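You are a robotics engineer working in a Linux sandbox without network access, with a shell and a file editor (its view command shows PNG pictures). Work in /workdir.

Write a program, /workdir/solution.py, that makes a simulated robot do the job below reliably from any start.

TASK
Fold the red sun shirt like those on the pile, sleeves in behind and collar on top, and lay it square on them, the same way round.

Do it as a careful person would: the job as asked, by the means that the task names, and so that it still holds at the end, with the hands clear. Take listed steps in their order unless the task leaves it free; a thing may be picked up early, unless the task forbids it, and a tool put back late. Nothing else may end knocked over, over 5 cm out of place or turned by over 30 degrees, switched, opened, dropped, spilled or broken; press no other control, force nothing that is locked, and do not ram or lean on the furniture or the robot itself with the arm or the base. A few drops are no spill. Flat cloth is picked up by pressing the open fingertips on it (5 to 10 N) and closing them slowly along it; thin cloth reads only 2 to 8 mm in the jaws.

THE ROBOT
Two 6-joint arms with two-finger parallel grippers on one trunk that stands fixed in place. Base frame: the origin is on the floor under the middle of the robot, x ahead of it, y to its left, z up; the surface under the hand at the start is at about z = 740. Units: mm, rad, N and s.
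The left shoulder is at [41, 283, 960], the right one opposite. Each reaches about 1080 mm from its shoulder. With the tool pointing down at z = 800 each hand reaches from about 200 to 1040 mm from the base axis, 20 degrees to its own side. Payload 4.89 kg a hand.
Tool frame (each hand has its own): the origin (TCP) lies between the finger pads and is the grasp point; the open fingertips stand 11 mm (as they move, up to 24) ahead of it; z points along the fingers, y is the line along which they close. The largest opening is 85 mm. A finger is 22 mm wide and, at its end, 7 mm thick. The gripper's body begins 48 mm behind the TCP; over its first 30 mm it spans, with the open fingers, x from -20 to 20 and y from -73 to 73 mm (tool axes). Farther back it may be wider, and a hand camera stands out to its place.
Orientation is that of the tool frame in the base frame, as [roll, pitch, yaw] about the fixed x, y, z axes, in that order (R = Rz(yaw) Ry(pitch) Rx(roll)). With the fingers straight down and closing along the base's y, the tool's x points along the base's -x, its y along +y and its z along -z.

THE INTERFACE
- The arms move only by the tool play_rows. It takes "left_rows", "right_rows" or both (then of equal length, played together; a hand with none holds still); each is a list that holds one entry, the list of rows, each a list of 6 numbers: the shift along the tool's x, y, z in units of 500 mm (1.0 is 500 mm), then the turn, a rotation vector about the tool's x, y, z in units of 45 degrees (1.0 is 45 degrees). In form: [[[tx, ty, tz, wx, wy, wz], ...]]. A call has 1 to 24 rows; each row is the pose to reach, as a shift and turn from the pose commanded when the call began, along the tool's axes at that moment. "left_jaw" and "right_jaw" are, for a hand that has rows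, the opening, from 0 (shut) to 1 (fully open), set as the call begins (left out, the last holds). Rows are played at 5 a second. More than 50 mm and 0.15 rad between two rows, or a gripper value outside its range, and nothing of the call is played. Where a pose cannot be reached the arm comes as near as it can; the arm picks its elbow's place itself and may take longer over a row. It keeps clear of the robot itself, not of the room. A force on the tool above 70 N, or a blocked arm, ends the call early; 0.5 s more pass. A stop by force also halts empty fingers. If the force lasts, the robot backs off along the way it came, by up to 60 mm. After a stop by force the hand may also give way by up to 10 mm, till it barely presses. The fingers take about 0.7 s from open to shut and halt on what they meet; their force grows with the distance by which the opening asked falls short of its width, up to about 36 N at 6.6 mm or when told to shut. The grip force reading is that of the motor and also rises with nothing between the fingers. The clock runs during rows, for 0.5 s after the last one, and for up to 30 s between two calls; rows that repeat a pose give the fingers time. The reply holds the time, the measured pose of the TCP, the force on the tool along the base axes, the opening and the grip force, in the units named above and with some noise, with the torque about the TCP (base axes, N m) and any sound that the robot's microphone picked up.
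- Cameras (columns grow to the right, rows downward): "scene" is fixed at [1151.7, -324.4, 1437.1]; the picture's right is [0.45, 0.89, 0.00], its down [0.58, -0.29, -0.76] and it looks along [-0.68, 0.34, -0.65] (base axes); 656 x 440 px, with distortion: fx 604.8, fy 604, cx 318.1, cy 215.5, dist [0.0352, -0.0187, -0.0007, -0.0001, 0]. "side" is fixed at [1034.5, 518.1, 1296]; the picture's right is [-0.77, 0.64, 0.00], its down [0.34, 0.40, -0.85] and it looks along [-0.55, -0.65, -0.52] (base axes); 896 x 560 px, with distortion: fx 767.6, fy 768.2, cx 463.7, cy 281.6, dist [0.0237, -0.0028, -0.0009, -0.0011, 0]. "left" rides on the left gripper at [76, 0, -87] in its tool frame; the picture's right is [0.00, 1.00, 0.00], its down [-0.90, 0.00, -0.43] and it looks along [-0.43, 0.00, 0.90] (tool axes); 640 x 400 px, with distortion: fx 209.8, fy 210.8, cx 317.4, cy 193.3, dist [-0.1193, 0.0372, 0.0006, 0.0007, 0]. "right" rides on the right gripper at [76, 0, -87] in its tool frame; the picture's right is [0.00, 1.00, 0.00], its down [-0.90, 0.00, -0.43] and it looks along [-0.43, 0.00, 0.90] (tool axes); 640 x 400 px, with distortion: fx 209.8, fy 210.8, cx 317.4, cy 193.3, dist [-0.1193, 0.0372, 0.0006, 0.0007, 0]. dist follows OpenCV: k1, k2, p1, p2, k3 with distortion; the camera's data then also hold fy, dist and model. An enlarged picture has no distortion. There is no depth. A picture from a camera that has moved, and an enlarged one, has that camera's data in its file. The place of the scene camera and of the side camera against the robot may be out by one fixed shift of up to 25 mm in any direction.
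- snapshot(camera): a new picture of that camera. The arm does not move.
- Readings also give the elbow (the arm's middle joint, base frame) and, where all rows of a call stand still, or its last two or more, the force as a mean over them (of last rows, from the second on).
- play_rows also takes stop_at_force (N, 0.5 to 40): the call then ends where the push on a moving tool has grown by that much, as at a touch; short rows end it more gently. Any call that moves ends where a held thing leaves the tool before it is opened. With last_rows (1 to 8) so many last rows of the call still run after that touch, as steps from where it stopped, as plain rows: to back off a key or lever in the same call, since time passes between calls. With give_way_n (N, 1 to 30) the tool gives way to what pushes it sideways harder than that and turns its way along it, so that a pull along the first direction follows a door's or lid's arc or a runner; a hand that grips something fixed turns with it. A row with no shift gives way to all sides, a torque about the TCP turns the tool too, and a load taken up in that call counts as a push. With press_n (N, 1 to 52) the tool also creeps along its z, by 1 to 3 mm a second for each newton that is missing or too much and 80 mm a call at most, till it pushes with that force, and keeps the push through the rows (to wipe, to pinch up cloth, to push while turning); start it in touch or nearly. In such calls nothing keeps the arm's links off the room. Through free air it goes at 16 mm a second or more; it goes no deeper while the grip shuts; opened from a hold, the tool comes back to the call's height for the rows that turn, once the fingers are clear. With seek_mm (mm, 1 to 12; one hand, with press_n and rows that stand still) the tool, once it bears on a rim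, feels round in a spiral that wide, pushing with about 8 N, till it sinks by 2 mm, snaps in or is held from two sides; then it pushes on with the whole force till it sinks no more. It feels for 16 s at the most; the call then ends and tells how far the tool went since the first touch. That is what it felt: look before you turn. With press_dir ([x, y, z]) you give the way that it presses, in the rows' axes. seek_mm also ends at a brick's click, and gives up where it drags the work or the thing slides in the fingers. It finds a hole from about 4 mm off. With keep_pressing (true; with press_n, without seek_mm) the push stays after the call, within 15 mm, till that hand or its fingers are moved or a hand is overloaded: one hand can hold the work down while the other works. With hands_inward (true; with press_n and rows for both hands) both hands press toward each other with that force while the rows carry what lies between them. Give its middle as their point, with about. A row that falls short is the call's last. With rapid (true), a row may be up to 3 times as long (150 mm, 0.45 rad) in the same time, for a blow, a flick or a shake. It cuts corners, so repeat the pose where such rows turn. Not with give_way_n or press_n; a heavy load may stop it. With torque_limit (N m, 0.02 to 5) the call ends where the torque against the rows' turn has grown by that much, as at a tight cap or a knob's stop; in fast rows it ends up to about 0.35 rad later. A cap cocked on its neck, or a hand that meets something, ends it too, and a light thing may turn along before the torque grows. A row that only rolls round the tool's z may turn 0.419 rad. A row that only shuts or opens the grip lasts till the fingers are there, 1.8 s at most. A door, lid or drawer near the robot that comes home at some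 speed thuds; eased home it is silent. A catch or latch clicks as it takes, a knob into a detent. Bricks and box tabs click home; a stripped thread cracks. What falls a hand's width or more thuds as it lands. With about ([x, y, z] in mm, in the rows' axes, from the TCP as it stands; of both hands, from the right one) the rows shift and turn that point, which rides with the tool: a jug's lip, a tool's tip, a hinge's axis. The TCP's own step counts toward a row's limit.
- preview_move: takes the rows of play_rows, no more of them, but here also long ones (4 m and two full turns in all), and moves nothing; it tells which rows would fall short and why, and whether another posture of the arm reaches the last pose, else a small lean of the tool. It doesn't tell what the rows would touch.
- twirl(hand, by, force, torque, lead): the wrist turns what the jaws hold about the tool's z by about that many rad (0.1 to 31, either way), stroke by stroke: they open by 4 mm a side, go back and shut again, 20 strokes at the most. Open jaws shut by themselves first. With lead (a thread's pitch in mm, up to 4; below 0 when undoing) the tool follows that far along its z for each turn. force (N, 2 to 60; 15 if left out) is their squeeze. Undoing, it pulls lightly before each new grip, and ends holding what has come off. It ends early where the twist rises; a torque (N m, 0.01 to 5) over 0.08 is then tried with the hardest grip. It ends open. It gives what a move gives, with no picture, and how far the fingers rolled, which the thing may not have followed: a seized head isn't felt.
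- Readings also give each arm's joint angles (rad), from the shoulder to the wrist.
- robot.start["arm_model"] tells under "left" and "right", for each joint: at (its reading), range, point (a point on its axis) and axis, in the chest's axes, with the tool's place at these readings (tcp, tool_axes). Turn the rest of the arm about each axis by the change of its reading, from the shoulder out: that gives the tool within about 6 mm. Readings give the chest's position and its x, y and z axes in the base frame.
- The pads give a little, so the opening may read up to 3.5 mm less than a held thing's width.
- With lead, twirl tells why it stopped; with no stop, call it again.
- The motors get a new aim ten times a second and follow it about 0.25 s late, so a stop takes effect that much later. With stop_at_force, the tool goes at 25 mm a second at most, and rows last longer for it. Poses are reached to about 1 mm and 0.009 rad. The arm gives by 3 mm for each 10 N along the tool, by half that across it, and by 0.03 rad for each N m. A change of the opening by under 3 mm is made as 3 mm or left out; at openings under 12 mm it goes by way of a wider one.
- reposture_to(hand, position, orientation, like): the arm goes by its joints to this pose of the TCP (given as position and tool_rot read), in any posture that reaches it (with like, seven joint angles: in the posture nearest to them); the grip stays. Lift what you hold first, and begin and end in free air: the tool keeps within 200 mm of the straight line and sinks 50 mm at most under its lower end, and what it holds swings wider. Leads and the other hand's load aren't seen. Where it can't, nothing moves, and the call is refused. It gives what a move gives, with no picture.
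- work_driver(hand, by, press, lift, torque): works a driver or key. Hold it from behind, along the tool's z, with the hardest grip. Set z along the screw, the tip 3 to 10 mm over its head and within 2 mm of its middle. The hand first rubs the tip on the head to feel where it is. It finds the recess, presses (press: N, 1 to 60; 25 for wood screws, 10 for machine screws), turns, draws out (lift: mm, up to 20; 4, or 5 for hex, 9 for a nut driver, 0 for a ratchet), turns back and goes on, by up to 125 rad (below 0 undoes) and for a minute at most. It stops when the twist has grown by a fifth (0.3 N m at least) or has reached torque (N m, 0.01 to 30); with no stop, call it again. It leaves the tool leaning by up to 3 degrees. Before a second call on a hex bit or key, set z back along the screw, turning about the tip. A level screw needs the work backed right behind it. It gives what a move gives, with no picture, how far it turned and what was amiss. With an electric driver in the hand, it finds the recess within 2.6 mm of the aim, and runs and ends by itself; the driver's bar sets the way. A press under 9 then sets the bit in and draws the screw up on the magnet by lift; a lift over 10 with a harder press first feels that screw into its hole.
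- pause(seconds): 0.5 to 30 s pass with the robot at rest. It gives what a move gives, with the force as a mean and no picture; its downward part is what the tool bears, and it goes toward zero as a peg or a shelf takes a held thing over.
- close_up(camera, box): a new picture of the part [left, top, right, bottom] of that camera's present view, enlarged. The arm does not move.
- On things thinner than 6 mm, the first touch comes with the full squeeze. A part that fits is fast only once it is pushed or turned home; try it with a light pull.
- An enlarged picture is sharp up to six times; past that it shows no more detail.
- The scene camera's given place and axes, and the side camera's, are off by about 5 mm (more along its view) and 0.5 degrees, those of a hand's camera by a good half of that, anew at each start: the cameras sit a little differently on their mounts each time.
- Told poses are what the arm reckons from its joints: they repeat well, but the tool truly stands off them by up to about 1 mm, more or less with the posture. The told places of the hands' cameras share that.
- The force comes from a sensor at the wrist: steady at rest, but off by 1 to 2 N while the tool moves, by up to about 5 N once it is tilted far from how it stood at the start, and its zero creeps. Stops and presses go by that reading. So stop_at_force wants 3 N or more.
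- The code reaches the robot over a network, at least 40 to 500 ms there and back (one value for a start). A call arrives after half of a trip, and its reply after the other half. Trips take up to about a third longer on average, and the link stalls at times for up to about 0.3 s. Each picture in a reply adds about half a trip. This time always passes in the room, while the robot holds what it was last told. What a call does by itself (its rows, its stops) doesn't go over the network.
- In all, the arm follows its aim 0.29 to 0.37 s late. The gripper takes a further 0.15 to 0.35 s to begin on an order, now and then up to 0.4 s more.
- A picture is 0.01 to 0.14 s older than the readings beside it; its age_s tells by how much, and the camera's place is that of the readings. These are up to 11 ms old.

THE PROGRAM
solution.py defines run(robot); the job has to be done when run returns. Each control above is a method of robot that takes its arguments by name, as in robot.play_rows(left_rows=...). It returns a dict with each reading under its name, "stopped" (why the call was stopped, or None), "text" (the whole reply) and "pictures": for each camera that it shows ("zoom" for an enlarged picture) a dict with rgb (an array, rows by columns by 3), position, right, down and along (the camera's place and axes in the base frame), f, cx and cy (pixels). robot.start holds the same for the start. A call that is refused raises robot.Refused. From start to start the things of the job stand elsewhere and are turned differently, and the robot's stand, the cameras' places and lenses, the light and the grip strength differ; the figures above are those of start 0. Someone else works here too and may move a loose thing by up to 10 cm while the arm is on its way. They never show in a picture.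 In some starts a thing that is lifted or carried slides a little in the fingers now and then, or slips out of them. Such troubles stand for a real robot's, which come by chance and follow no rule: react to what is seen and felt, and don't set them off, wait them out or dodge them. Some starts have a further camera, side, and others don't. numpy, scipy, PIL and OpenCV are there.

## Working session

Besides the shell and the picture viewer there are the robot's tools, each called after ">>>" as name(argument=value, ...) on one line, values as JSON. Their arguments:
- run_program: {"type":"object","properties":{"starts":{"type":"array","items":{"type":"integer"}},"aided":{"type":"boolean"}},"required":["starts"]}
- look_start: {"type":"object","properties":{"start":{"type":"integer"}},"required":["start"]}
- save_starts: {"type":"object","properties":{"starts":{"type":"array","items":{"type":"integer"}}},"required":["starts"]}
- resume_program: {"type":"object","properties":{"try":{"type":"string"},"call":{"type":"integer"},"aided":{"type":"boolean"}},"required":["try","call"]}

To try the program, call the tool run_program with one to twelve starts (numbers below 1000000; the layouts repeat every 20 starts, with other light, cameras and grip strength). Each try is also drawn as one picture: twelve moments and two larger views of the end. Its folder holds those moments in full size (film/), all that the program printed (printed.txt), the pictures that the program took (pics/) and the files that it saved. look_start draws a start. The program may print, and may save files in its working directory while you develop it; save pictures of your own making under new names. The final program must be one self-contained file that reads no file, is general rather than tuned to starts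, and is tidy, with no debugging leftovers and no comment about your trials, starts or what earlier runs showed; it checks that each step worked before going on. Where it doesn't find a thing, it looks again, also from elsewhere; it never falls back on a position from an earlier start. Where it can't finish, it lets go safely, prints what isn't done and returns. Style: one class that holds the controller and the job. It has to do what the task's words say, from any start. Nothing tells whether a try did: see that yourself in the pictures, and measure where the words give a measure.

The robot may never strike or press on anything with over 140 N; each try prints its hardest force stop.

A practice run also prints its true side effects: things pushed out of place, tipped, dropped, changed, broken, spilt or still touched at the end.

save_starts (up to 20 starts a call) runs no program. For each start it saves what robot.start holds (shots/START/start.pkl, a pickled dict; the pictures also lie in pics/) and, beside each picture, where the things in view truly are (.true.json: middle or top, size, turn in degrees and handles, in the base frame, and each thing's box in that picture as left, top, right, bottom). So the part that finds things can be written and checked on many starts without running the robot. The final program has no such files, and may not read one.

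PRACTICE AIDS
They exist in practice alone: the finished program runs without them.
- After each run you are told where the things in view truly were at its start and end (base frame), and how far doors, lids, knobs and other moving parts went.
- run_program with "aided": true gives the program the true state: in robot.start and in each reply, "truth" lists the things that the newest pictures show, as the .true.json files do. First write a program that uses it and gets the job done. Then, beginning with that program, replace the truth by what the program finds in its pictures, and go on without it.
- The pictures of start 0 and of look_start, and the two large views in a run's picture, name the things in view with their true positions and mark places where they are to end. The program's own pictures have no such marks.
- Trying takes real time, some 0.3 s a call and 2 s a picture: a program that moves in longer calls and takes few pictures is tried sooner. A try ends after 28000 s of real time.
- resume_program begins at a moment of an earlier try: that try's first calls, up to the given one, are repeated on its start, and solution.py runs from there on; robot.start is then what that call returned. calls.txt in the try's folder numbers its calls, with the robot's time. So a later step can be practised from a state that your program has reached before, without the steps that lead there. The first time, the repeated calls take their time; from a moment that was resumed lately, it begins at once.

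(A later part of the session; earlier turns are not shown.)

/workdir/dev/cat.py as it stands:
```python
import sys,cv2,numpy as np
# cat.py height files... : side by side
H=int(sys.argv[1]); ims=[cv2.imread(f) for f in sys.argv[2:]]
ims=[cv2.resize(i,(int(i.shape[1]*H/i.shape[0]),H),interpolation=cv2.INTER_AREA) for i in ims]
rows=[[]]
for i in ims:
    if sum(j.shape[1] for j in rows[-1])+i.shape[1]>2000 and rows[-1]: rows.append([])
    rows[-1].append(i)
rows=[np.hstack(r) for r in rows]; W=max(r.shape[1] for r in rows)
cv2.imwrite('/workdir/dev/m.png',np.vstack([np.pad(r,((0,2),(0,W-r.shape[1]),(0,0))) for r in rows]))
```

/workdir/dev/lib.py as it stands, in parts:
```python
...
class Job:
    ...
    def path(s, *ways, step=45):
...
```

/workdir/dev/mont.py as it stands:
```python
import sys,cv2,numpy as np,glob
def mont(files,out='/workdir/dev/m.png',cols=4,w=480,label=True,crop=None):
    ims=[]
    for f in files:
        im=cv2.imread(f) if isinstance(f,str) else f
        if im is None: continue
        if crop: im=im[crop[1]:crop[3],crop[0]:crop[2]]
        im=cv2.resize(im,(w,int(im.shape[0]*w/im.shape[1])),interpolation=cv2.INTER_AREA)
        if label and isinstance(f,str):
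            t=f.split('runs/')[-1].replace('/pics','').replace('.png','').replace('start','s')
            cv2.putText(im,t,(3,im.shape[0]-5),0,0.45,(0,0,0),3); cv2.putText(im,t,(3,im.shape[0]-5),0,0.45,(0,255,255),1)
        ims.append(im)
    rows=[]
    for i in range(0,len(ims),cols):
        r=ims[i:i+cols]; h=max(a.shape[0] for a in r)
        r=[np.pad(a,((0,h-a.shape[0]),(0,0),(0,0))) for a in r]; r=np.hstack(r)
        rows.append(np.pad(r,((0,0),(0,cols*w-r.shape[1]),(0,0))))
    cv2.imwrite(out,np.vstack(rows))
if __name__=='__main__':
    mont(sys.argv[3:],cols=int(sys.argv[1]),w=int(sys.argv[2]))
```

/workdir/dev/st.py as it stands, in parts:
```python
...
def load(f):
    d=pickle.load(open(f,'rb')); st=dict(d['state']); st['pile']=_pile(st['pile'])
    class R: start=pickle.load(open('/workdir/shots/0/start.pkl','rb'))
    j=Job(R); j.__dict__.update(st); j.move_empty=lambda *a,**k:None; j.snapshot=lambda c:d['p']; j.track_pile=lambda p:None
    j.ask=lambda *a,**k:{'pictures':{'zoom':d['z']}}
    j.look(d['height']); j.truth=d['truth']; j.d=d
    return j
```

```bash
cd /workdir/dev; cat st.py; python3 crop.py -450 40 -60 420 1.6 6 035_start19:4-,5,6 035_start13:5-,6,7 035_start7:4-,5,6 035_start5:19-,20,21 035_start10:8-,9,10 034_start19:4-,5,6 034_start2:5-,6,7 034_start7:4-,5,6 034_start12:4-,5,6; ls ../runs/034_start12/*.pkl ../runs/034_start7/*.pkl
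```

```text
import sys; sys.path.insert(0,'/workdir/src')
from core import *
import pickle,glob
def _pile(p):
    if len(p) == 6:
        return Pile(Frame(p[0], p[1][1]), p[2], p[2] - 6, p[3], p[4])
    if np.ndim(p[4]):
        return Pile(Frame(*p[0]), p[1], p[1] - 6, p[2], p[3])
    return Pile(Frame(*p[0]), *p[1:])


def load(f):
    d=pickle.load(open(f,'rb')); st=dict(d['state']); st['pile']=_pile(st['pile'])
    class R: start=pickle.load(open('/workdir/shots/0/start.pkl','rb'))
    j=Job(R); j.__dict__.update(st); j.move_empty=lambda *a,**k:None; j.snapshot=lambda c:d['p']; j.track_pile=lambda p:None
    j.ask=lambda *a,**k:{'pictures':{'zoom':d['z']}}
    j.look(d['height']); j.truth=d['truth']; j.d=d
    return j
../runs/034_start12/st01.pkl
../runs/034_start12/st02.pkl
../runs/034_start12/st03.pkl
../runs/034_start12/st04.pkl
../runs/034_start12/st05.pkl
../runs/034_start12/st06.pkl
../runs/034_start12/st07.pkl
../runs/034_start12/st08.pkl
../runs/034_start7/st01.pkl
../runs/034_start7/st02.pkl
../runs/034_start7/st03.pkl
../runs/034_start7/st04.pkl
../runs/034_start7/st05.pkl
../runs/034_start7/st06.pkl
../runs/034_start7/st07.pkl
../runs/034_start7/st08.pkl
../runs/034_start7/st09.pkl
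```

View /workdir/dev/m.png

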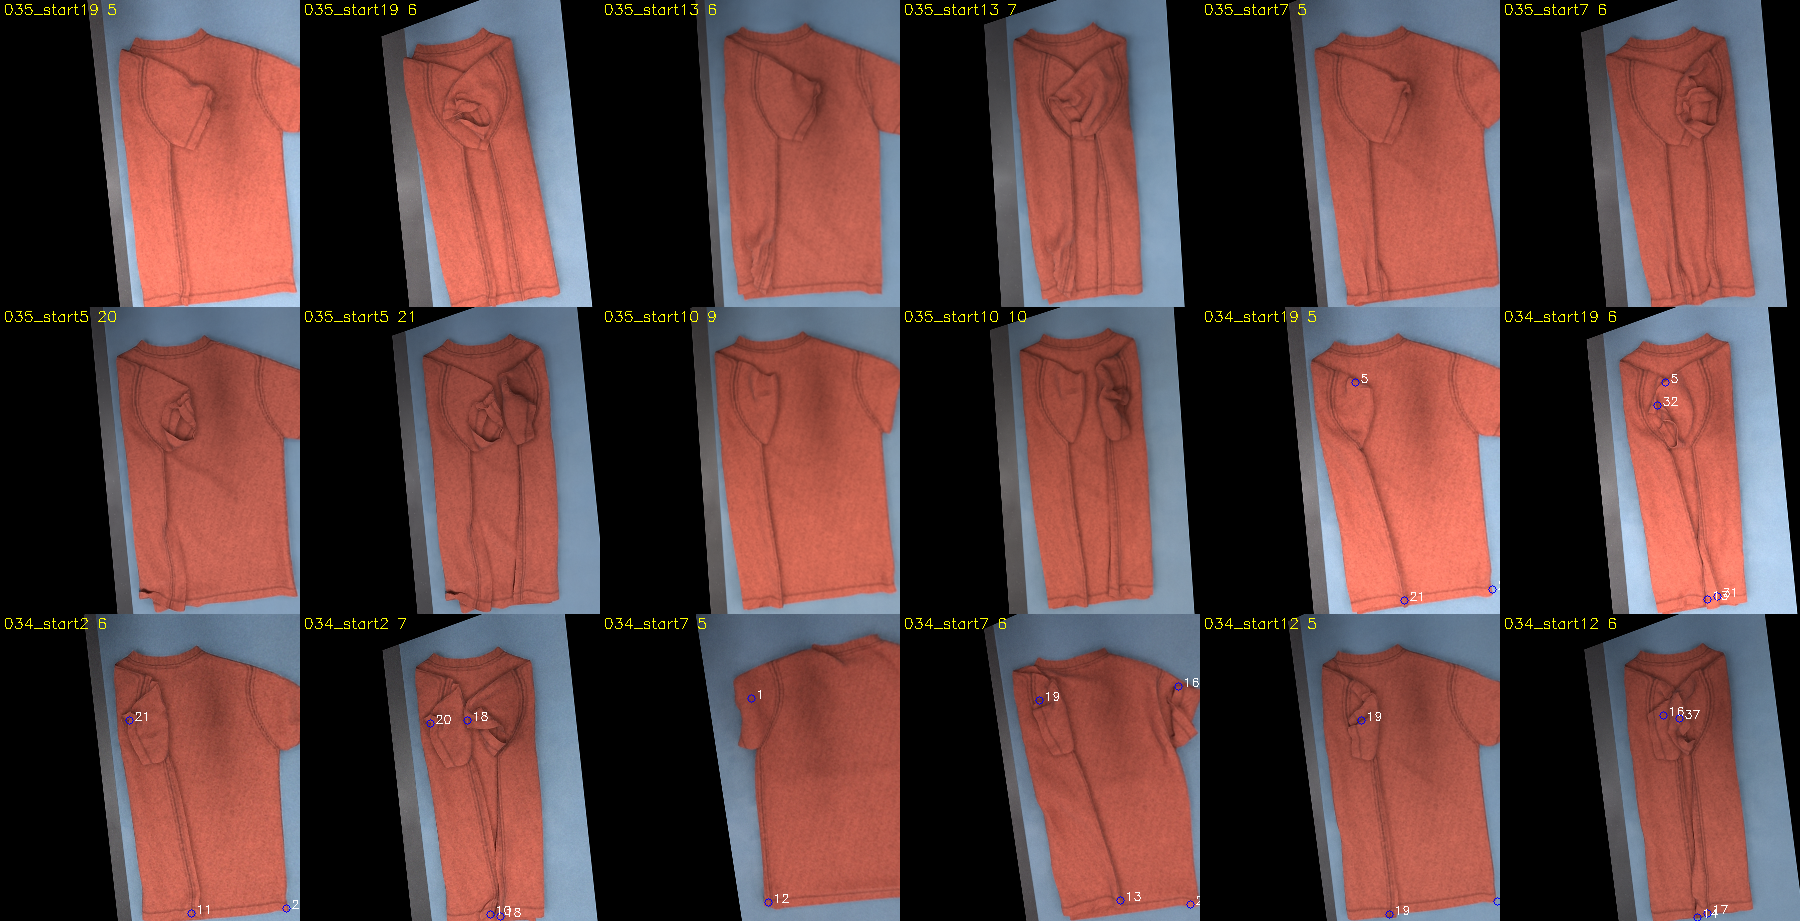

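```bash
cd /workdir/runs; for d in 034_start{2,12,19,7} 035_start{19,13,7,5,10,18}; do echo "== $d"; grep -E "^END|^STACK" $d/log.txt | head -1; grep -E "^END" $d/log.txt; grep -E "< measure_pile" $d/log.txt; done; cat > /tmp/tr.py <<'E'
import json,glob
for k in (2,12,19,7,13,5,10,18):
    f=glob.glob('/workdir/shots/%d/**/*right.true.json'%k,recursive=True)
    if f:
        t=json.load(open(f[0])); t=t if isinstance(t,list) else t.get('things',t)
        print(k,[(x['name'],x.get('middle'),x.get('turn')) for x in t if 'folded' in x['name']])
E
python3 /tmp/tr.py; ls /workdir/shots/5 /workdir/shots/5/*
```

```text
== 034_start2
STACK ([845, -288], -30.0, 31.0) call 7
END t 387.6 edges 631.25 574.5
  < measure_pile [[[845, -288], -30.0], 41.3, 31.0, 93.8, 229.2]
== 034_start12
STACK ([825, -242], -23.7, 28.5) call 7
END t 377.1 edges 631.25 570.0
  < measure_pile [[[825, -242], -23.7], 42.8, 28.5, 93.3, 229.1]
== 034_start19
STACK ([857, -227], -31.3, 34.5) call 7
END t 282.8 edges 627.5 570.75
  < measure_pile [[[857, -227], -31.3], 42.2, 34.5, 93.5, 228.7]
== 034_start7
STACK ([788, -324], -10.7, 36.0) call 7
END t 347.8 edges 629.75 573.0
  < measure_pile [[[788, -324], -10.7], 42.5, 36.0, 93.8, 229.0]
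== 035_start19
STACK ([857, -227], -31.2, 34.0) call 7
END t 297.1 edges 627.5 570.75
  < measure_pile [[[857, -227], -31.2], 41.9, 34.0, 93.6, 228.6]
== 035_start13
STACK ([873, -244], 17.1, 36.0) call 7
END t 1237.5 edges 632.75 571.5
  < measure_pile [[[873, -244], 17.1], 41.7, 36.0, 93.4, 229.0]
== 035_start7
STACK ([788, -325], -10.8, 37.5) call 7
END t 618.8 edges 629.75 572.25
  < measure_pile [[[788, -325], -10.8], 41.7, 37.5, 93.7, 228.6]
== 035_start5
STACK ([820, -283], -11.5, 29.0) call 7
END t 858.3 edges 632.0 573.75
  < measure_pile [[[820, -283], -11.5], 41.9, 29.0, 94.1, 229.0]
== 035_start10
STACK ([876, -265], -6.8, 32.5) call 7
END t 924.0 edges 626.75 568.5
  < measure_pile [[[876, -265], -6.8], 42.9, 32.5, 94.1, 229.2]
== 035_start18
STACK ([800, -324], -17.4, 34.5) call 7
END t 397.6 edges 634.25 573.0
  < measure_pile [[[800, -324], -17.4], 41.8, 34.5, 93.7, 228.7]
2 []
12 [('folded sun shirt', None, None), ('folded sun shirt', None, None)]
19 [('folded sun shirt', None, None), ('folded sun shirt', None, None)]
7 [('folded sun shirt', None, None), ('folded sun shirt', None, None)]
13 []
5 [('folded sun shirt', None, None), ('folded sun shirt', None, None)]
10 [('folded sun shirt', None, None), ('folded sun shirt', None, None)]
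18 [('folded sun shirt', None, None), ('folded sun shirt', None, None)]
/workdir/shots/5/start.pkl

/workdir/shots/5:
pics
start.pkl

/workdir/shots/5/pics:
000_left.json
000_left.png
000_left.true.json
000_right.json
000_right.png
000_right.true.json
000_scene.json
000_scene.png
000_scene.true.json
000_side.json
000_side.png
000_side.true.json
```

```bash
cd /workdir/runs; sed -n '/^LOOK 10/,$p' 035_start18/log.txt | cut -c1-230; cd ../dev; cat sheet.py
```

```text
LOOK 10 call 137 t 315.0 pair /letters flat -0.42 [743, 263] 107 sleeves [('0.20', [684, 307]), ('0.06', [955, 244])] hem 1.00 2
  > lay_by_hem [2.3, True]
  > hang [[977, -34], [967, 248]]
  > hang [[962, 248], [972, -35]]
    play 138 10  t 320.0 L [970, 245, 86] yaw2 lean10 e4 w26.0 R [984, -34, 89] yaw12 lean25 e6 w26.0  real 3
    play 139 2  t 321.1 L [968, 247, 29] yaw2 lean10 e1 w26.0 R [981, -32, 29] yaw12 lean25 e1 w26.0  real 1
    play 140 3 {'stop_at_force': 4} t 323.2 L [968, 247, 5] yaw2 lean10 e9 w26.0  real 7
    play 141 2 {'press_n': 6} t 329.1 L [968, 246, 5] yaw2 lean10 e1 w4.8  real 21
    play 142 3 {'stop_at_force': 4} t 331.1 R [981, -32, 7] yaw12 lean25 e11 w26.0  real 9
    play 143 2 {'press_n': 6} t 333.3 R [981, -32, 7] yaw12 lean25 e1 w2.5  real 9
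    play 144 12  t 336.5 L [802, 233, 453] yaw-5 lean10 e6 w4.5 R [778, -41, 450] yaw5 lean15 e7 w2.5  real 13
    play 145 7 {'stop_at_force': 3} t 338.3 L [807, 248, 455] yaw-5 lean10 e122 w4.8 R [781, -57, 455] yaw5 lean15 e122 w2.5  real 6
  < hang ['..', 147.1]
    play 146 24  t 344.1 L [1029, 379, 396] yaw-95 lean43 e1 w3.2 R [739, 405, 400] yaw-86 lean71 e6 w2.0  real 20
    play 147 18  t 348.5 L [993, -84, 22] yaw-95 lean40 e10 w3.2 R [695, -56, 17] yaw-85 lean20 e3 w2.0  real 16
    play 148 2  t 350.2 L [993, -84, 22] yaw-95 lean40 e0 w36.0 R [695, -55, 17] yaw-85 lean20 e1 w36.0  real 7
    play 149 2  t 351.4 L [993, -83, 91] yaw-95 lean51 e2 w36.0 R [695, -54, 92] yaw-85 lean16 e2 w36.0  real 4
    play 150 18  t 356.0 L [796, 205, 425] yaw-0 lean8 e8 w85.2 R [762, -329, 252] yaw-0 lean0 e3 w85.2  real 3
LOOK 11 call 152 t 356.0 hem sun/letters flat 0.03 [873, 336] 88 sleeves [('0.34', [1082, 219]), ('0.06', [993, -74])] hem 0.97 -94
  > lay_by_hem [-93.9, True]
  > hang [[726, -59], [1001, -83]]
    play 153 10  t 359.8 L [738, -63, 88] yaw5 lean15 e7 w25.5 R [1006, -79, 82] yaw15 lean25 e5 w26.0  real 2
    play 154 2  t 361.0 L [735, -59, 29] yaw5 lean15 e1 w25.5 R [1010, -79, 30] yaw15 lean25 e2 w26.0  real 1
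    play 155 3 {'stop_at_force': 4} t 363.0 L [735, -59, 6] yaw5 lean15 e10 w25.5  real 7
    play 156 2 {'press_n': 6} t 368.9 L [736, -60, 6] yaw5 lean15 e1 w5.5  real 28
    play 157 3 {'stop_at_force': 4} t 370.9 R [1009, -79, 7] yaw15 lean25 e11 w26.0  real 9
    play 158 2 {'press_n': 6} t 373.1 R [1009, -79, 7] yaw15 lean25 e0 w2.8  real 10
    play 159 19  t 377.8 L [801, 229, 453] yaw-85 lean10 e6 w3.2 R [786, -35, 453] yaw-75 lean20 e4 w2.8  real 19
    play 160 7 {'stop_at_force': 3} t 379.8 L [806, 245, 455] yaw-85 lean10 e124 w3.2 R [781, -56, 455] yaw-75 lean20 e123 w2.8  real 10
  < hang ['..', 145.1]
    play 161 24  t 383.1 L [968, 178, 457] yaw-156 lean44 e219 w3.2 R [731, 134, 454] yaw-145 lean28 e277 w2.8  real 13
   ! right hand out of reach, approached as far as the arm can: row 11 (row 11: joint 6 at its end (1 is at the shoulder); short by 4.0 mm and 0.035 rad)
TROUBLE a move ended early (it fell short)
    play 162 14  t 386.9 L [968, 109, 30] yaw-156 lean15 e1 w3.2 R [732, 64, 31] yaw-145 lean21 e1 w2.5  real 17
    play 163 2  t 388.6 L [968, 109, 31] yaw-156 lean15 e1 w36.0 R [732, 64, 31] yaw-145 lean21 e1 w36.5  real 9
    play 164 2  t 389.8 L [968, 109, 100] yaw-156 lean20 e1 w36.0 R [732, 64, 100] yaw-145 lean21 e1 w36.5  real 7
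Not done: the shirt does not lie neatly folded on the pile, because a move ended early (it fell short).
TROUBLE a move ended early (it fell short)
    play 165 2  t 390.9 L [968, 109, 100] yaw-156 lean20 e0 w36.0 R [732, 64, 100] yaw-145 lean21 e0 w36.5  real 2
    play 166 2  t 392.1 L [968, 109, 170] yaw-156 lean20 e0 w36.0 R [732, 64, 171] yaw-145 lean21 e1 w36.5  real 1
  > push_pile_back []
  < push_pile_back False
    play 167 24  t 397.6 L [702, 421, 361] yaw-0 lean0 e2 w85.2 R [760, -330, 251] yaw-0 lean0 e1 w84.8  real 3
TRUTH None
OTHERS []
END t 397.6 edges 634.25 573.0
import sys,glob,cv2,numpy as np
# sheet.py run starts width cols [name filter]
run=sys.argv[1]; starts=sys.argv[2].split(','); w=int(sys.argv[3]); cols=int(sys.argv[4]); pat=sys.argv[5].split(',') if len(sys.argv)>5 else ['']
last=int(sys.argv[6]) if len(sys.argv)>6 else 0
rows=[]
for k in starts:
    ims=[]
    fs=[f for f in sorted(glob.glob('/workdir/runs/%s_start%s/[0-9]*.png'%(run,k)))[2:] if any(p in f.split('/')[-1] for p in pat)]
    for f in fs[-last:]:
        im=cv2.imread(f); im=im[10:385,20:540] if 'stack' not in f else im[40:370,370:828]
        im=cv2.resize(im,(w,int(w*375/520)),interpolation=cv2.INTER_AREA)
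        cv2.putText(im,k+' '+f.split('/')[-1][:-4],(3,12),0,0.42,(0,255,255),1); ims.append(im)
    for i in range(0,len(ims),cols): rows.append(np.hstack(ims[i:i+cols]))
W=max(r.shape[1] for r in rows)
cv2.imwrite('/workdir/dev/m.png',np.vstack([np.pad(r,((0,2),(0,W-r.shape[1]),(0,0))) for r in rows]))
```

```bash
cd /workdir/dev; python3 cat.py 200 ../runs/035_start13/{1[0-9],2[0-6]}_*.png ../runs/035_start18/[01][0-9]_*.png
```

```text
(no output)
```

View /workdir/dev/m.png

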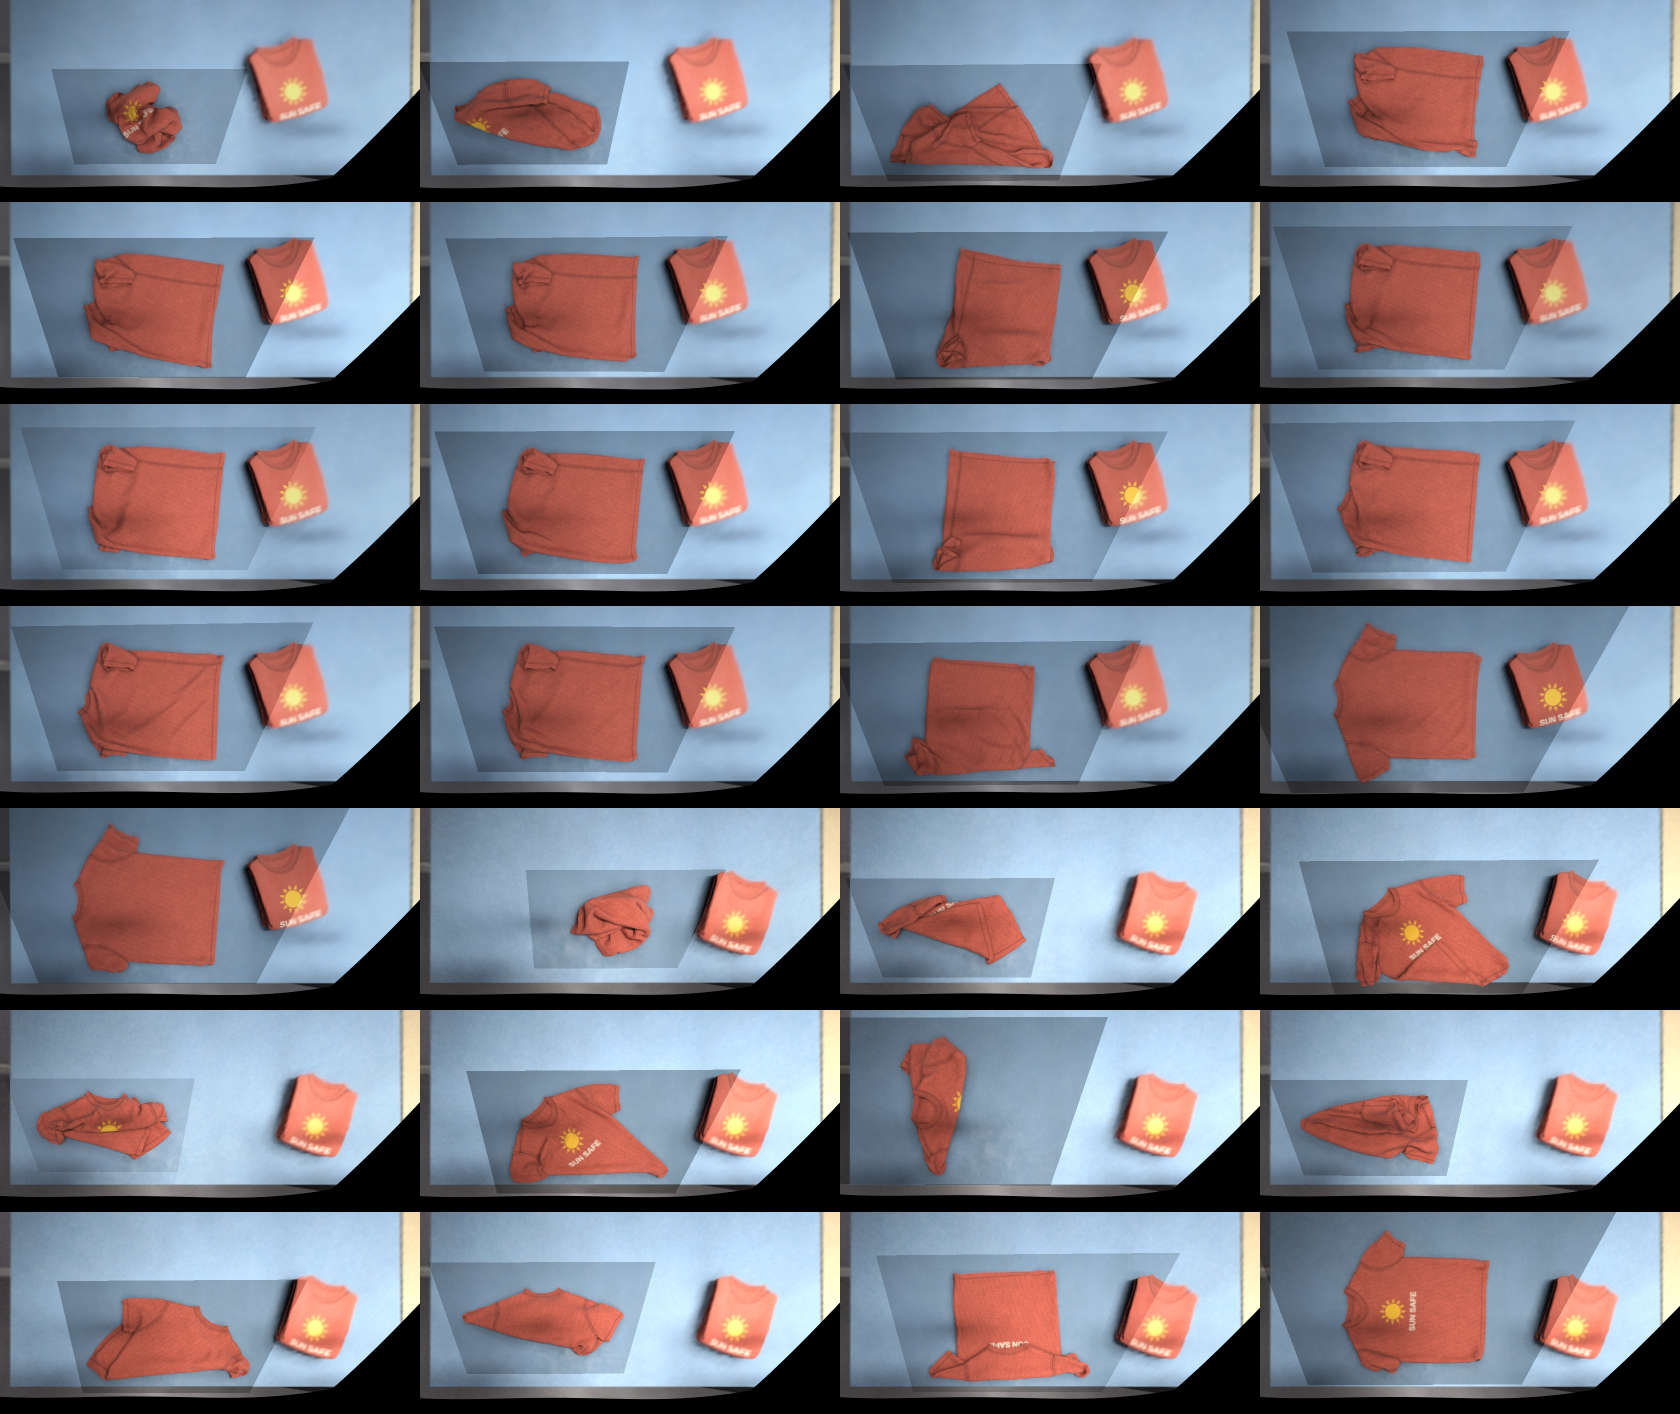

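```bash
cd /workdir/dev; cat > hc.py <<'E'
import sys,glob,json,cv2,numpy as np
sys.path.insert(0,'/workdir/src')
from core import *
def pic(f):
    j=json.load(open(f[:-4]+'.json')); p={k:(np.array(v) if isinstance(v,list) else v) for k,v in j.items()}
    p['rgb']=cv2.imread(f)[...,::-1].copy(); return p
if __name__=='__main__':
    for d in sys.argv[1:]:
        fs=sorted(glob.glob('/workdir/runs/%s/pics/*.png'%d))
        print(d,[(f.split('/')[-1][:-4],int(pic(f)['position'][2]-740)) for f in fs if ('left' in f or 'right' in f) and pic(f)['position'][2]<900])
E
python3 hc.py 035_start13 035_start5 035_start19; cat ../runs/035_start5/pics/138_left.json
```

```text
035_start13 [('105_left', 127), ('106_right', 123), ('109_left', 128), ('110_right', 123), ('132_left', 85), ('133_right', 115), ('135_left', 85), ('136_right', 115), ('495_left', 128), ('496_right', 123), ('498_left', 128), ('499_right', 123), ('519_left', 101), ('520_right', 110), ('522_left', 102), ('523_right', 111)]
035_start5 [('138_left', 125), ('139_right', 124), ('142_left', 125), ('143_right', 124), ('175_left', 121), ('176_right', 125), ('178_left', 120), ('179_right', 124), ('366_left', 128), ('367_right', 124), ('369_left', 128), ('370_right', 124), ('390_left', 126), ('391_right', 116), ('393_left', 125), ('394_right', 117)]
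035_start19 [('082_left', 132), ('083_right', 123), ('086_left', 133), ('087_right', 123), ('110_left', 96), ('111_right', 116), ('113_left', 97), ('114_right', 115)]
{"position": [790.8, 350.0, 865.8], "right": [0.989, 0.148, -0.0042], "down": [0.1346, -0.8869, 0.442], "along": [0.0617, -0.4377, -0.897], "f": 209.8, "cx": 317.4, "cy": 193.3, "fy": 210.8, "dist": [-0.1193, 0.0372, 0.0006, 0.0007, 0], "model": "radial", "age_s": 0.05}
```

```bash
cd /workdir/dev; R=../runs/035_start; python3 cat.py 400 ${R}13/pics/{105_left,132_left,135_left}.png ${R}13/pics/{106_right,133_right,519_left}.png ${R}5/pics/{138_left,175_left,390_left}.png ${R}19/pics/{110_left,113_left,111_right}.png
```

```text
(no output)
```

View /workdir/dev/m.png

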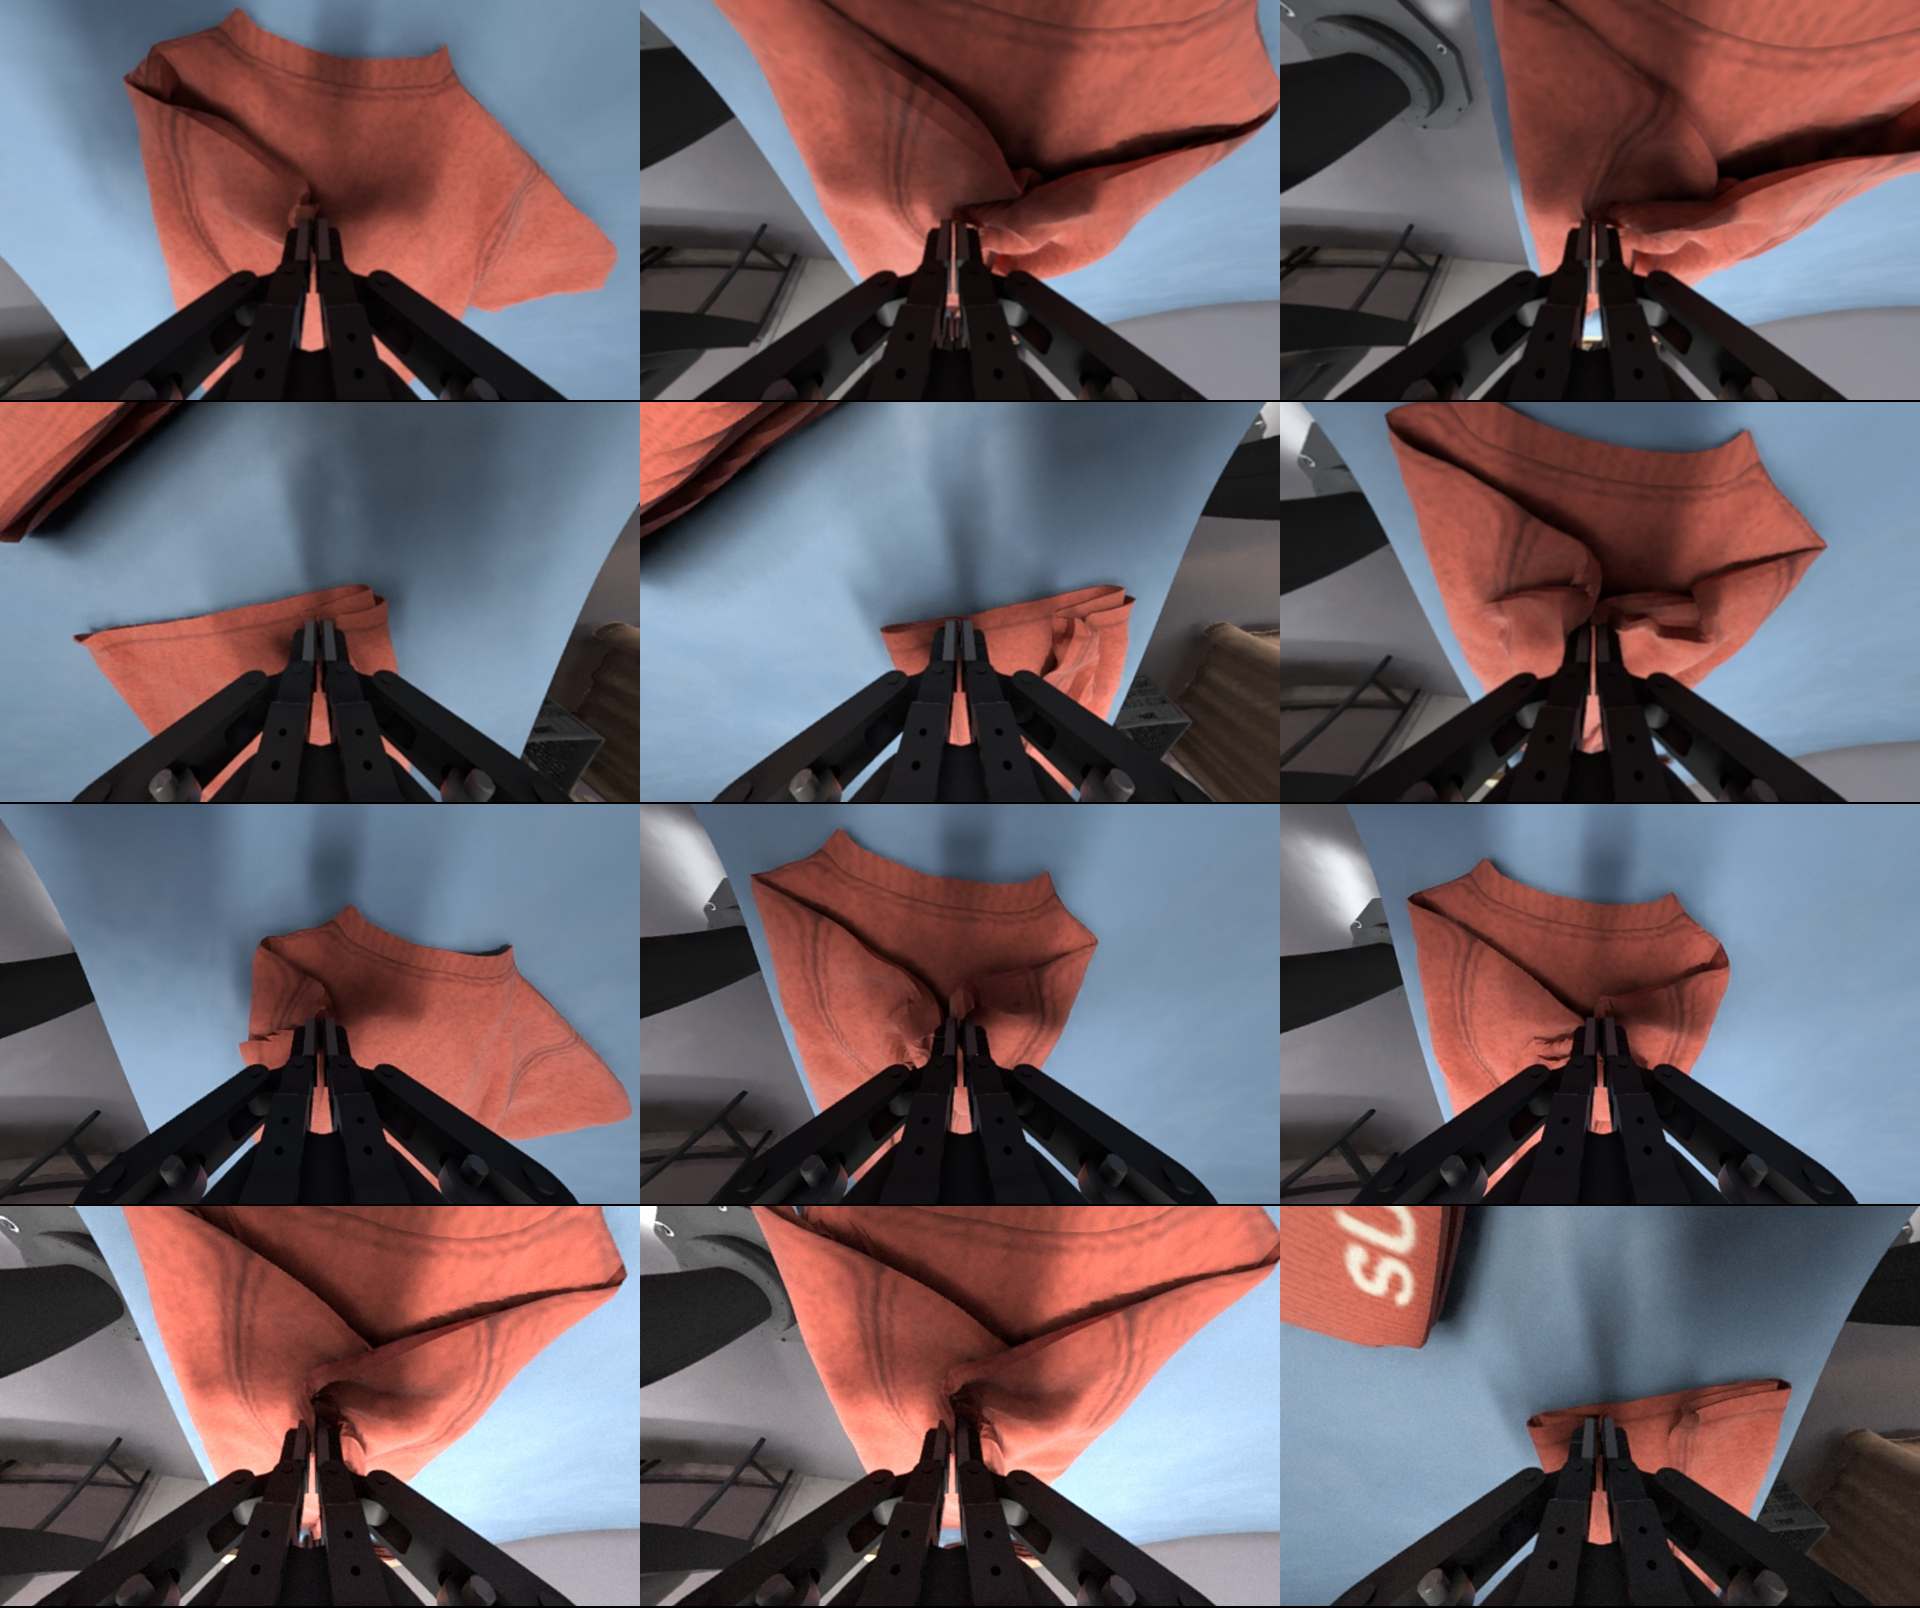

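```bash
cd /workdir/dev; python3 crop.py -270 40 0 300 0.9 6 035_start19:4-,7 035_start13:5-,8 035_start13:26-,28,29 035_start7:4-,7 035_start5:7-,11 035_start5:19-,22 035_start10:8-,11 035_start10:19-,22 034_start19:4-,7 034_start12:4-,7 034_start2:5-,8; cp m.png m1.png; R=../runs/035_start; python3 cat.py 420 ${R}13/s0{1,2}_hang.png ${R}10/s0{1,3}_hang.png; cp m.png m2.png; python3 cat.py 700 m1.png m2.png
```

```text
(no output)
```

View /workdir/dev/m1.png

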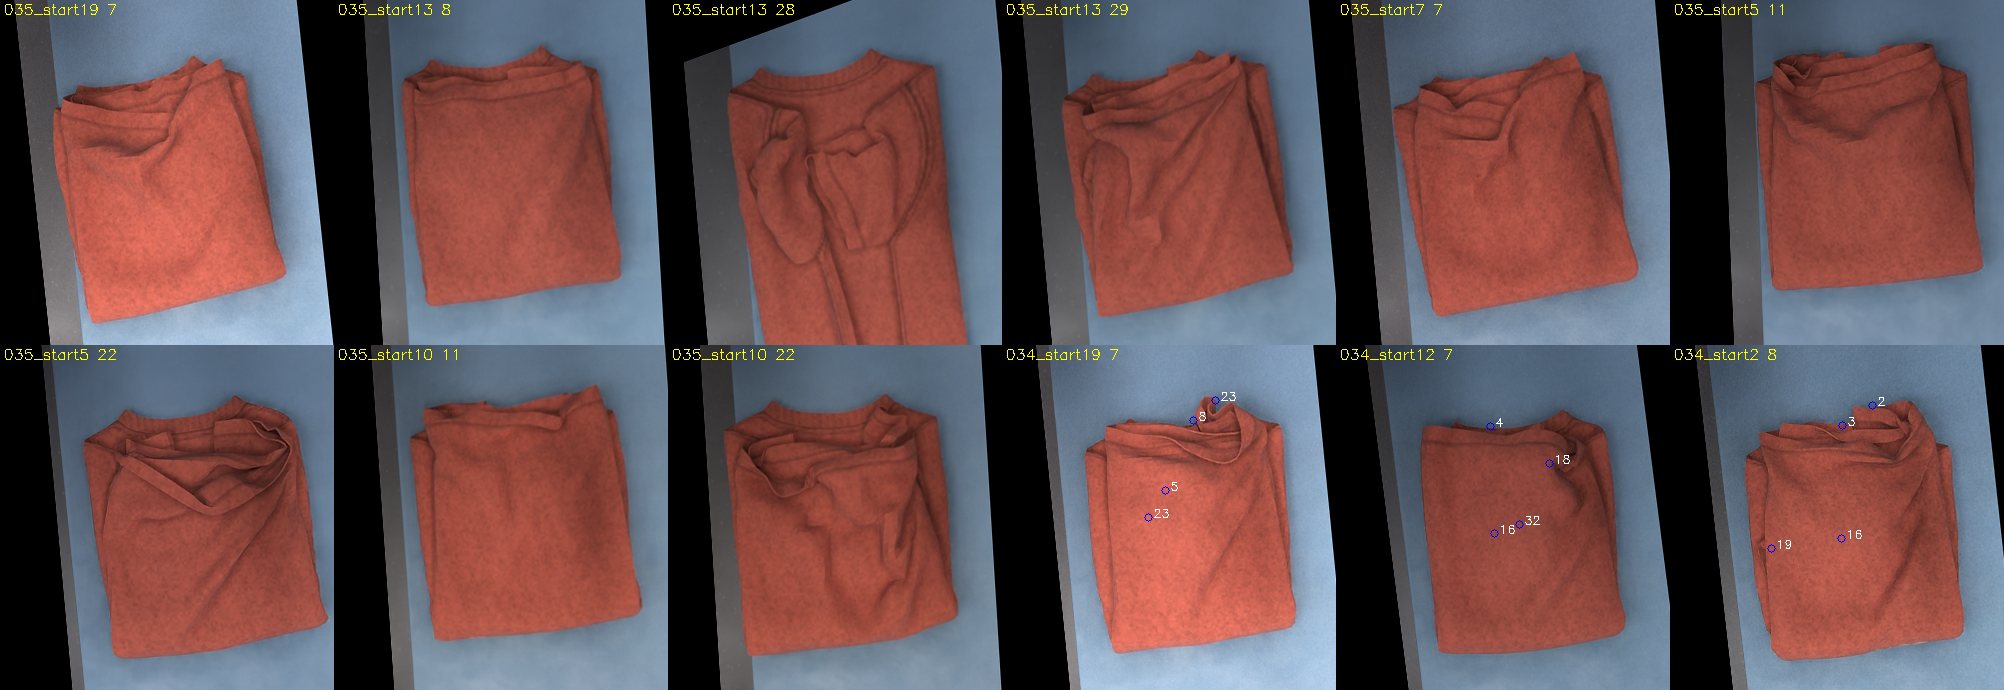

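```bash
cd /workdir/runs; for d in 035_start{19,13,7,5,10} 034_start{19,12,2} 033_start{1,3,8,16}; do echo "== $d"; grep -A9 "> fold_hem" $d/log.txt | grep -E "press_n|play.* [12][0-9]  t" | sed 's/real.*//; s/play//; s/{.*}//' | cut -c1-150; done
```

```text
== 035_start19
     96 10  t 186.6 L [803, -57, 95] yaw-4 lean0 e2 w26.5 R [692, -62, 95] yaw16 lean40 e1 w26.5  
     99 2  t 191.7 R [693, -62, 11] yaw16 lean40 e1 w2.9  
     101 2  t 199.9 L [805, -56, 5] yaw-4 lean0 e0 w4.0  
     102 24  t 205.6 L [767, 336, 28] yaw-4 lean0 e3 w3.6 R [658, 322, 31] yaw16 lean40 e2 w2.9  
== 035_start13
     115 10  t 251.3 L [803, -56, 95] yaw-8 lean0 e2 w26.0 R [689, -60, 96] yaw12 lean40 e4 w26.3  
     118 2  t 257.2 R [692, -59, 11] yaw12 lean40 e1 w2.0  
     120 2  t 261.8 L [805, -55, 5] yaw-8 lean0 e1 w2.8  
     121 24  t 267.4 L [795, 334, 29] yaw-8 lean0 e4 w2.8 R [677, 332, 31] yaw12 lean40 e3 w2.0  
     474 10  t 1143.7 L [809, -56, 96] yaw-6 lean0 e5 w26.3 R [690, -61, 91] yaw14 lean40 e5 w25.5  
     477 2  t 1149.5 R [693, -59, 10] yaw14 lean40 e1 w2.5  
     479 2  t 1154.2 L [806, -55, 6] yaw-6 lean0 e0 w3.1  
     480 24  t 1159.9 L [778, 341, 26] yaw-6 lean0 e5 w3.1 R [667, 331, 26] yaw14 lean40 e6 w2.5  
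== 035_start7
     100 10  t 209.9 L [817, -73, 93] yaw-6 lean0 e4 w26.3 R [702, -84, 94] yaw14 lean40 e1 w26.3  
     103 2  t 216.2 R [702, -84, 11] yaw14 lean40 e0 w2.2  
     105 2  t 221.2 L [815, -75, 6] yaw-6 lean0 e0 w3.7  
     106 24  t 226.8 L [786, 316, 30] yaw-6 lean0 e3 w3.3 R [680, 309, 29] yaw14 lean40 e4 w2.2  
== 035_start5
     153 10  t 326.7 L [814, -85, 94] yaw-8 lean5 e2 w26.1 R [697, -85, 94] yaw12 lean40 e2 w25.7  
     156 2  t 331.8 R [699, -84, 11] yaw12 lean40 e0 w3.3  
     158 2  t 336.7 L [814, -86, 7] yaw-8 lean5 e1 w3.3  
     159 24  t 342.3 L [791, 302, 30] yaw-8 lean5 e2 w3.3 R [677, 294, 28] yaw12 lean40 e3 w3.3  
     352 10  t 758.1 L [809, -73, 97] yaw-11 lean0 e4 w25.7 R [698, -75, 94] yaw9 lean40 e2 w26.4  
     355 2  t 763.8 R [697, -73, 12] yaw9 lean40 e1 w1.7  
     357 2  t 768.2 L [810, -71, 7] yaw-11 lean0 e1 w2.6  
     358 24  t 773.8 L [816, 305, 24] yaw-11 lean0 e7 w2.6 R [706, 314, 29] yaw9 lean40 e4 w1.7  
== 035_start10
     159 10  t 373.1 L [812, -69, 94] yaw-8 lean0 e3 w26.3 R [695, -73, 94] yaw12 lean40 e3 w26.3  
     162 2  t 379.2 R [697, -72, 12] yaw12 lean40 e0 w3.0  
     164 2  t 388.0 L [810, -69, 4] yaw-8 lean0 e1 w6.7  
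     165 24  t 393.7 L [797, 320, 29] yaw-8 lean0 e2 w3.3 R [686, 317, 30] yaw12 lean40 e1 w3.0  
     358 10  t 813.1 L [807, -82, 95] yaw-5 lean0 e2 w26.3 R [693, -82, 96] yaw5 lean40 e1 w26.3  
     361 2  t 819.3 R [693, -82, 11] yaw5 lean40 e1 w3.0  
     363 2  t 824.0 L [806, -82, 6] yaw-5 lean0 e1 w1.9  
     364 24  t 829.8 L [774, 312, 31] yaw-5 lean0 e1 w1.9 R [661, 290, 30] yaw5 lean40 e1 w3.0  
== 034_start19
     86 10  t 177.8 L [701, -68, 95] yaw-10 lean35 e1 w25.9 R [789, -64, 91] yaw10 lean15 e4 w26.5  
     89 2  t 183.3 L [701, -68, 10] yaw-10 lean35 e0 w2.3  
     91 2  t 187.5 R [789, -63, 7] yaw10 lean15 e0 w2.9  
     92 24  t 193.2 L [695, 329, 32] yaw-10 lean39 e1 w2.3 R [785, 323, 24] yaw10 lean50 e7 w2.9  
== 034_start12
     86 10  t 215.3 L [693, -77, 96] yaw-11 lean35 e2 w26.5 R [779, -74, 96] yaw-1 lean20 e1 w26.5  
     89 2  t 225.8 L [692, -77, 9] yaw-11 lean35 e0 w7.6  
     91 2  t 234.3 R [780, -74, 9] yaw-1 lean20 e1 w3.2  
     92 24  t 240.2 L [697, 308, 29] yaw-11 lean45 e2 w4.1 R [786, 303, 29] yaw-1 lean50 e2 w2.4  
== 034_start2
     101 10  t 234.9 L [696, -75, 94] yaw-10 lean35 e2 w25.6 R [783, -81, 94] yaw10 lean15 e1 w26.0  
     104 2  t 241.0 L [696, -75, 11] yaw-10 lean35 e1 w4.0  
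     106 2  t 245.8 R [784, -81, 6] yaw10 lean15 e0 w2.8  
     107 24  t 251.7 L [702, 313, 34] yaw-10 lean43 e3 w3.6 R [790, 318, 28] yaw10 lean50 e3 w2.8  
== 033_start1
     102 10  t 258.9 L [683, -74, 96] yaw-12 lean30 e1 w26.5 R [787, -78, 94] yaw8 lean15 e1 w26.5  
     105 2  t 264.7 L [683, -75, 9] yaw-12 lean30 e0 w2.0  
     107 2  t 269.4 R [787, -78, 7] yaw8 lean15 e1 w2.0  
     108 24  t 275.4 L [685, 305, 30] yaw-12 lean39 e1 w2.0 R [790, 301, 25] yaw8 lean50 e5 w2.0  
== 033_start3
     164 12  t 424.0 L [687, -84, 97] yaw-9 lean35 e5 w25.7 R [792, -82, 95] yaw11 lean10 e2 w26.5  
     167 2  t 429.3 L [685, -81, 11] yaw-9 lean35 e1 w2.3  
     169 2  t 434.0 R [792, -80, 6] yaw11 lean10 e1 w3.5  
     170 24  t 439.9 L [675, 302, 28] yaw-9 lean28 e3 w2.3 R [782, 306, 27] yaw11 lean57 e3 w3.1  
== 033_start8
     101 10  t 260.9 L [686, -68, 99] yaw-10 lean30 e6 w26.2 R [791, -64, 95] yaw10 lean15 e2 w25.8  
     104 2  t 267.6 L [685, -65, 10] yaw-10 lean30 e1 w2.3  
     106 2  t 276.4 R [789, -61, 7] yaw10 lean15 e1 w5.3  
     107 24  t 282.4 L [691, 336, 26] yaw-10 lean39 e6 w2.3 R [796, 331, 29] yaw10 lean54 e3 w2.3  
== 033_start16
     122 12  t 275.9 L [681, -89, 92] yaw-12 lean30 e5 w26.4 R [780, -93, 93] yaw8 lean15 e3 w26.4  
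     125 2  t 281.4 L [677, -91, 10] yaw-12 lean30 e0 w2.4  
     127 2  t 285.8 R [781, -92, 7] yaw8 lean15 e1 w3.3  
     128 24  t 291.8 L [681, 303, 33] yaw-12 lean36 e4 w2.4 R [787, 297, 26] yaw8 lean50 e6 w2.7  
```

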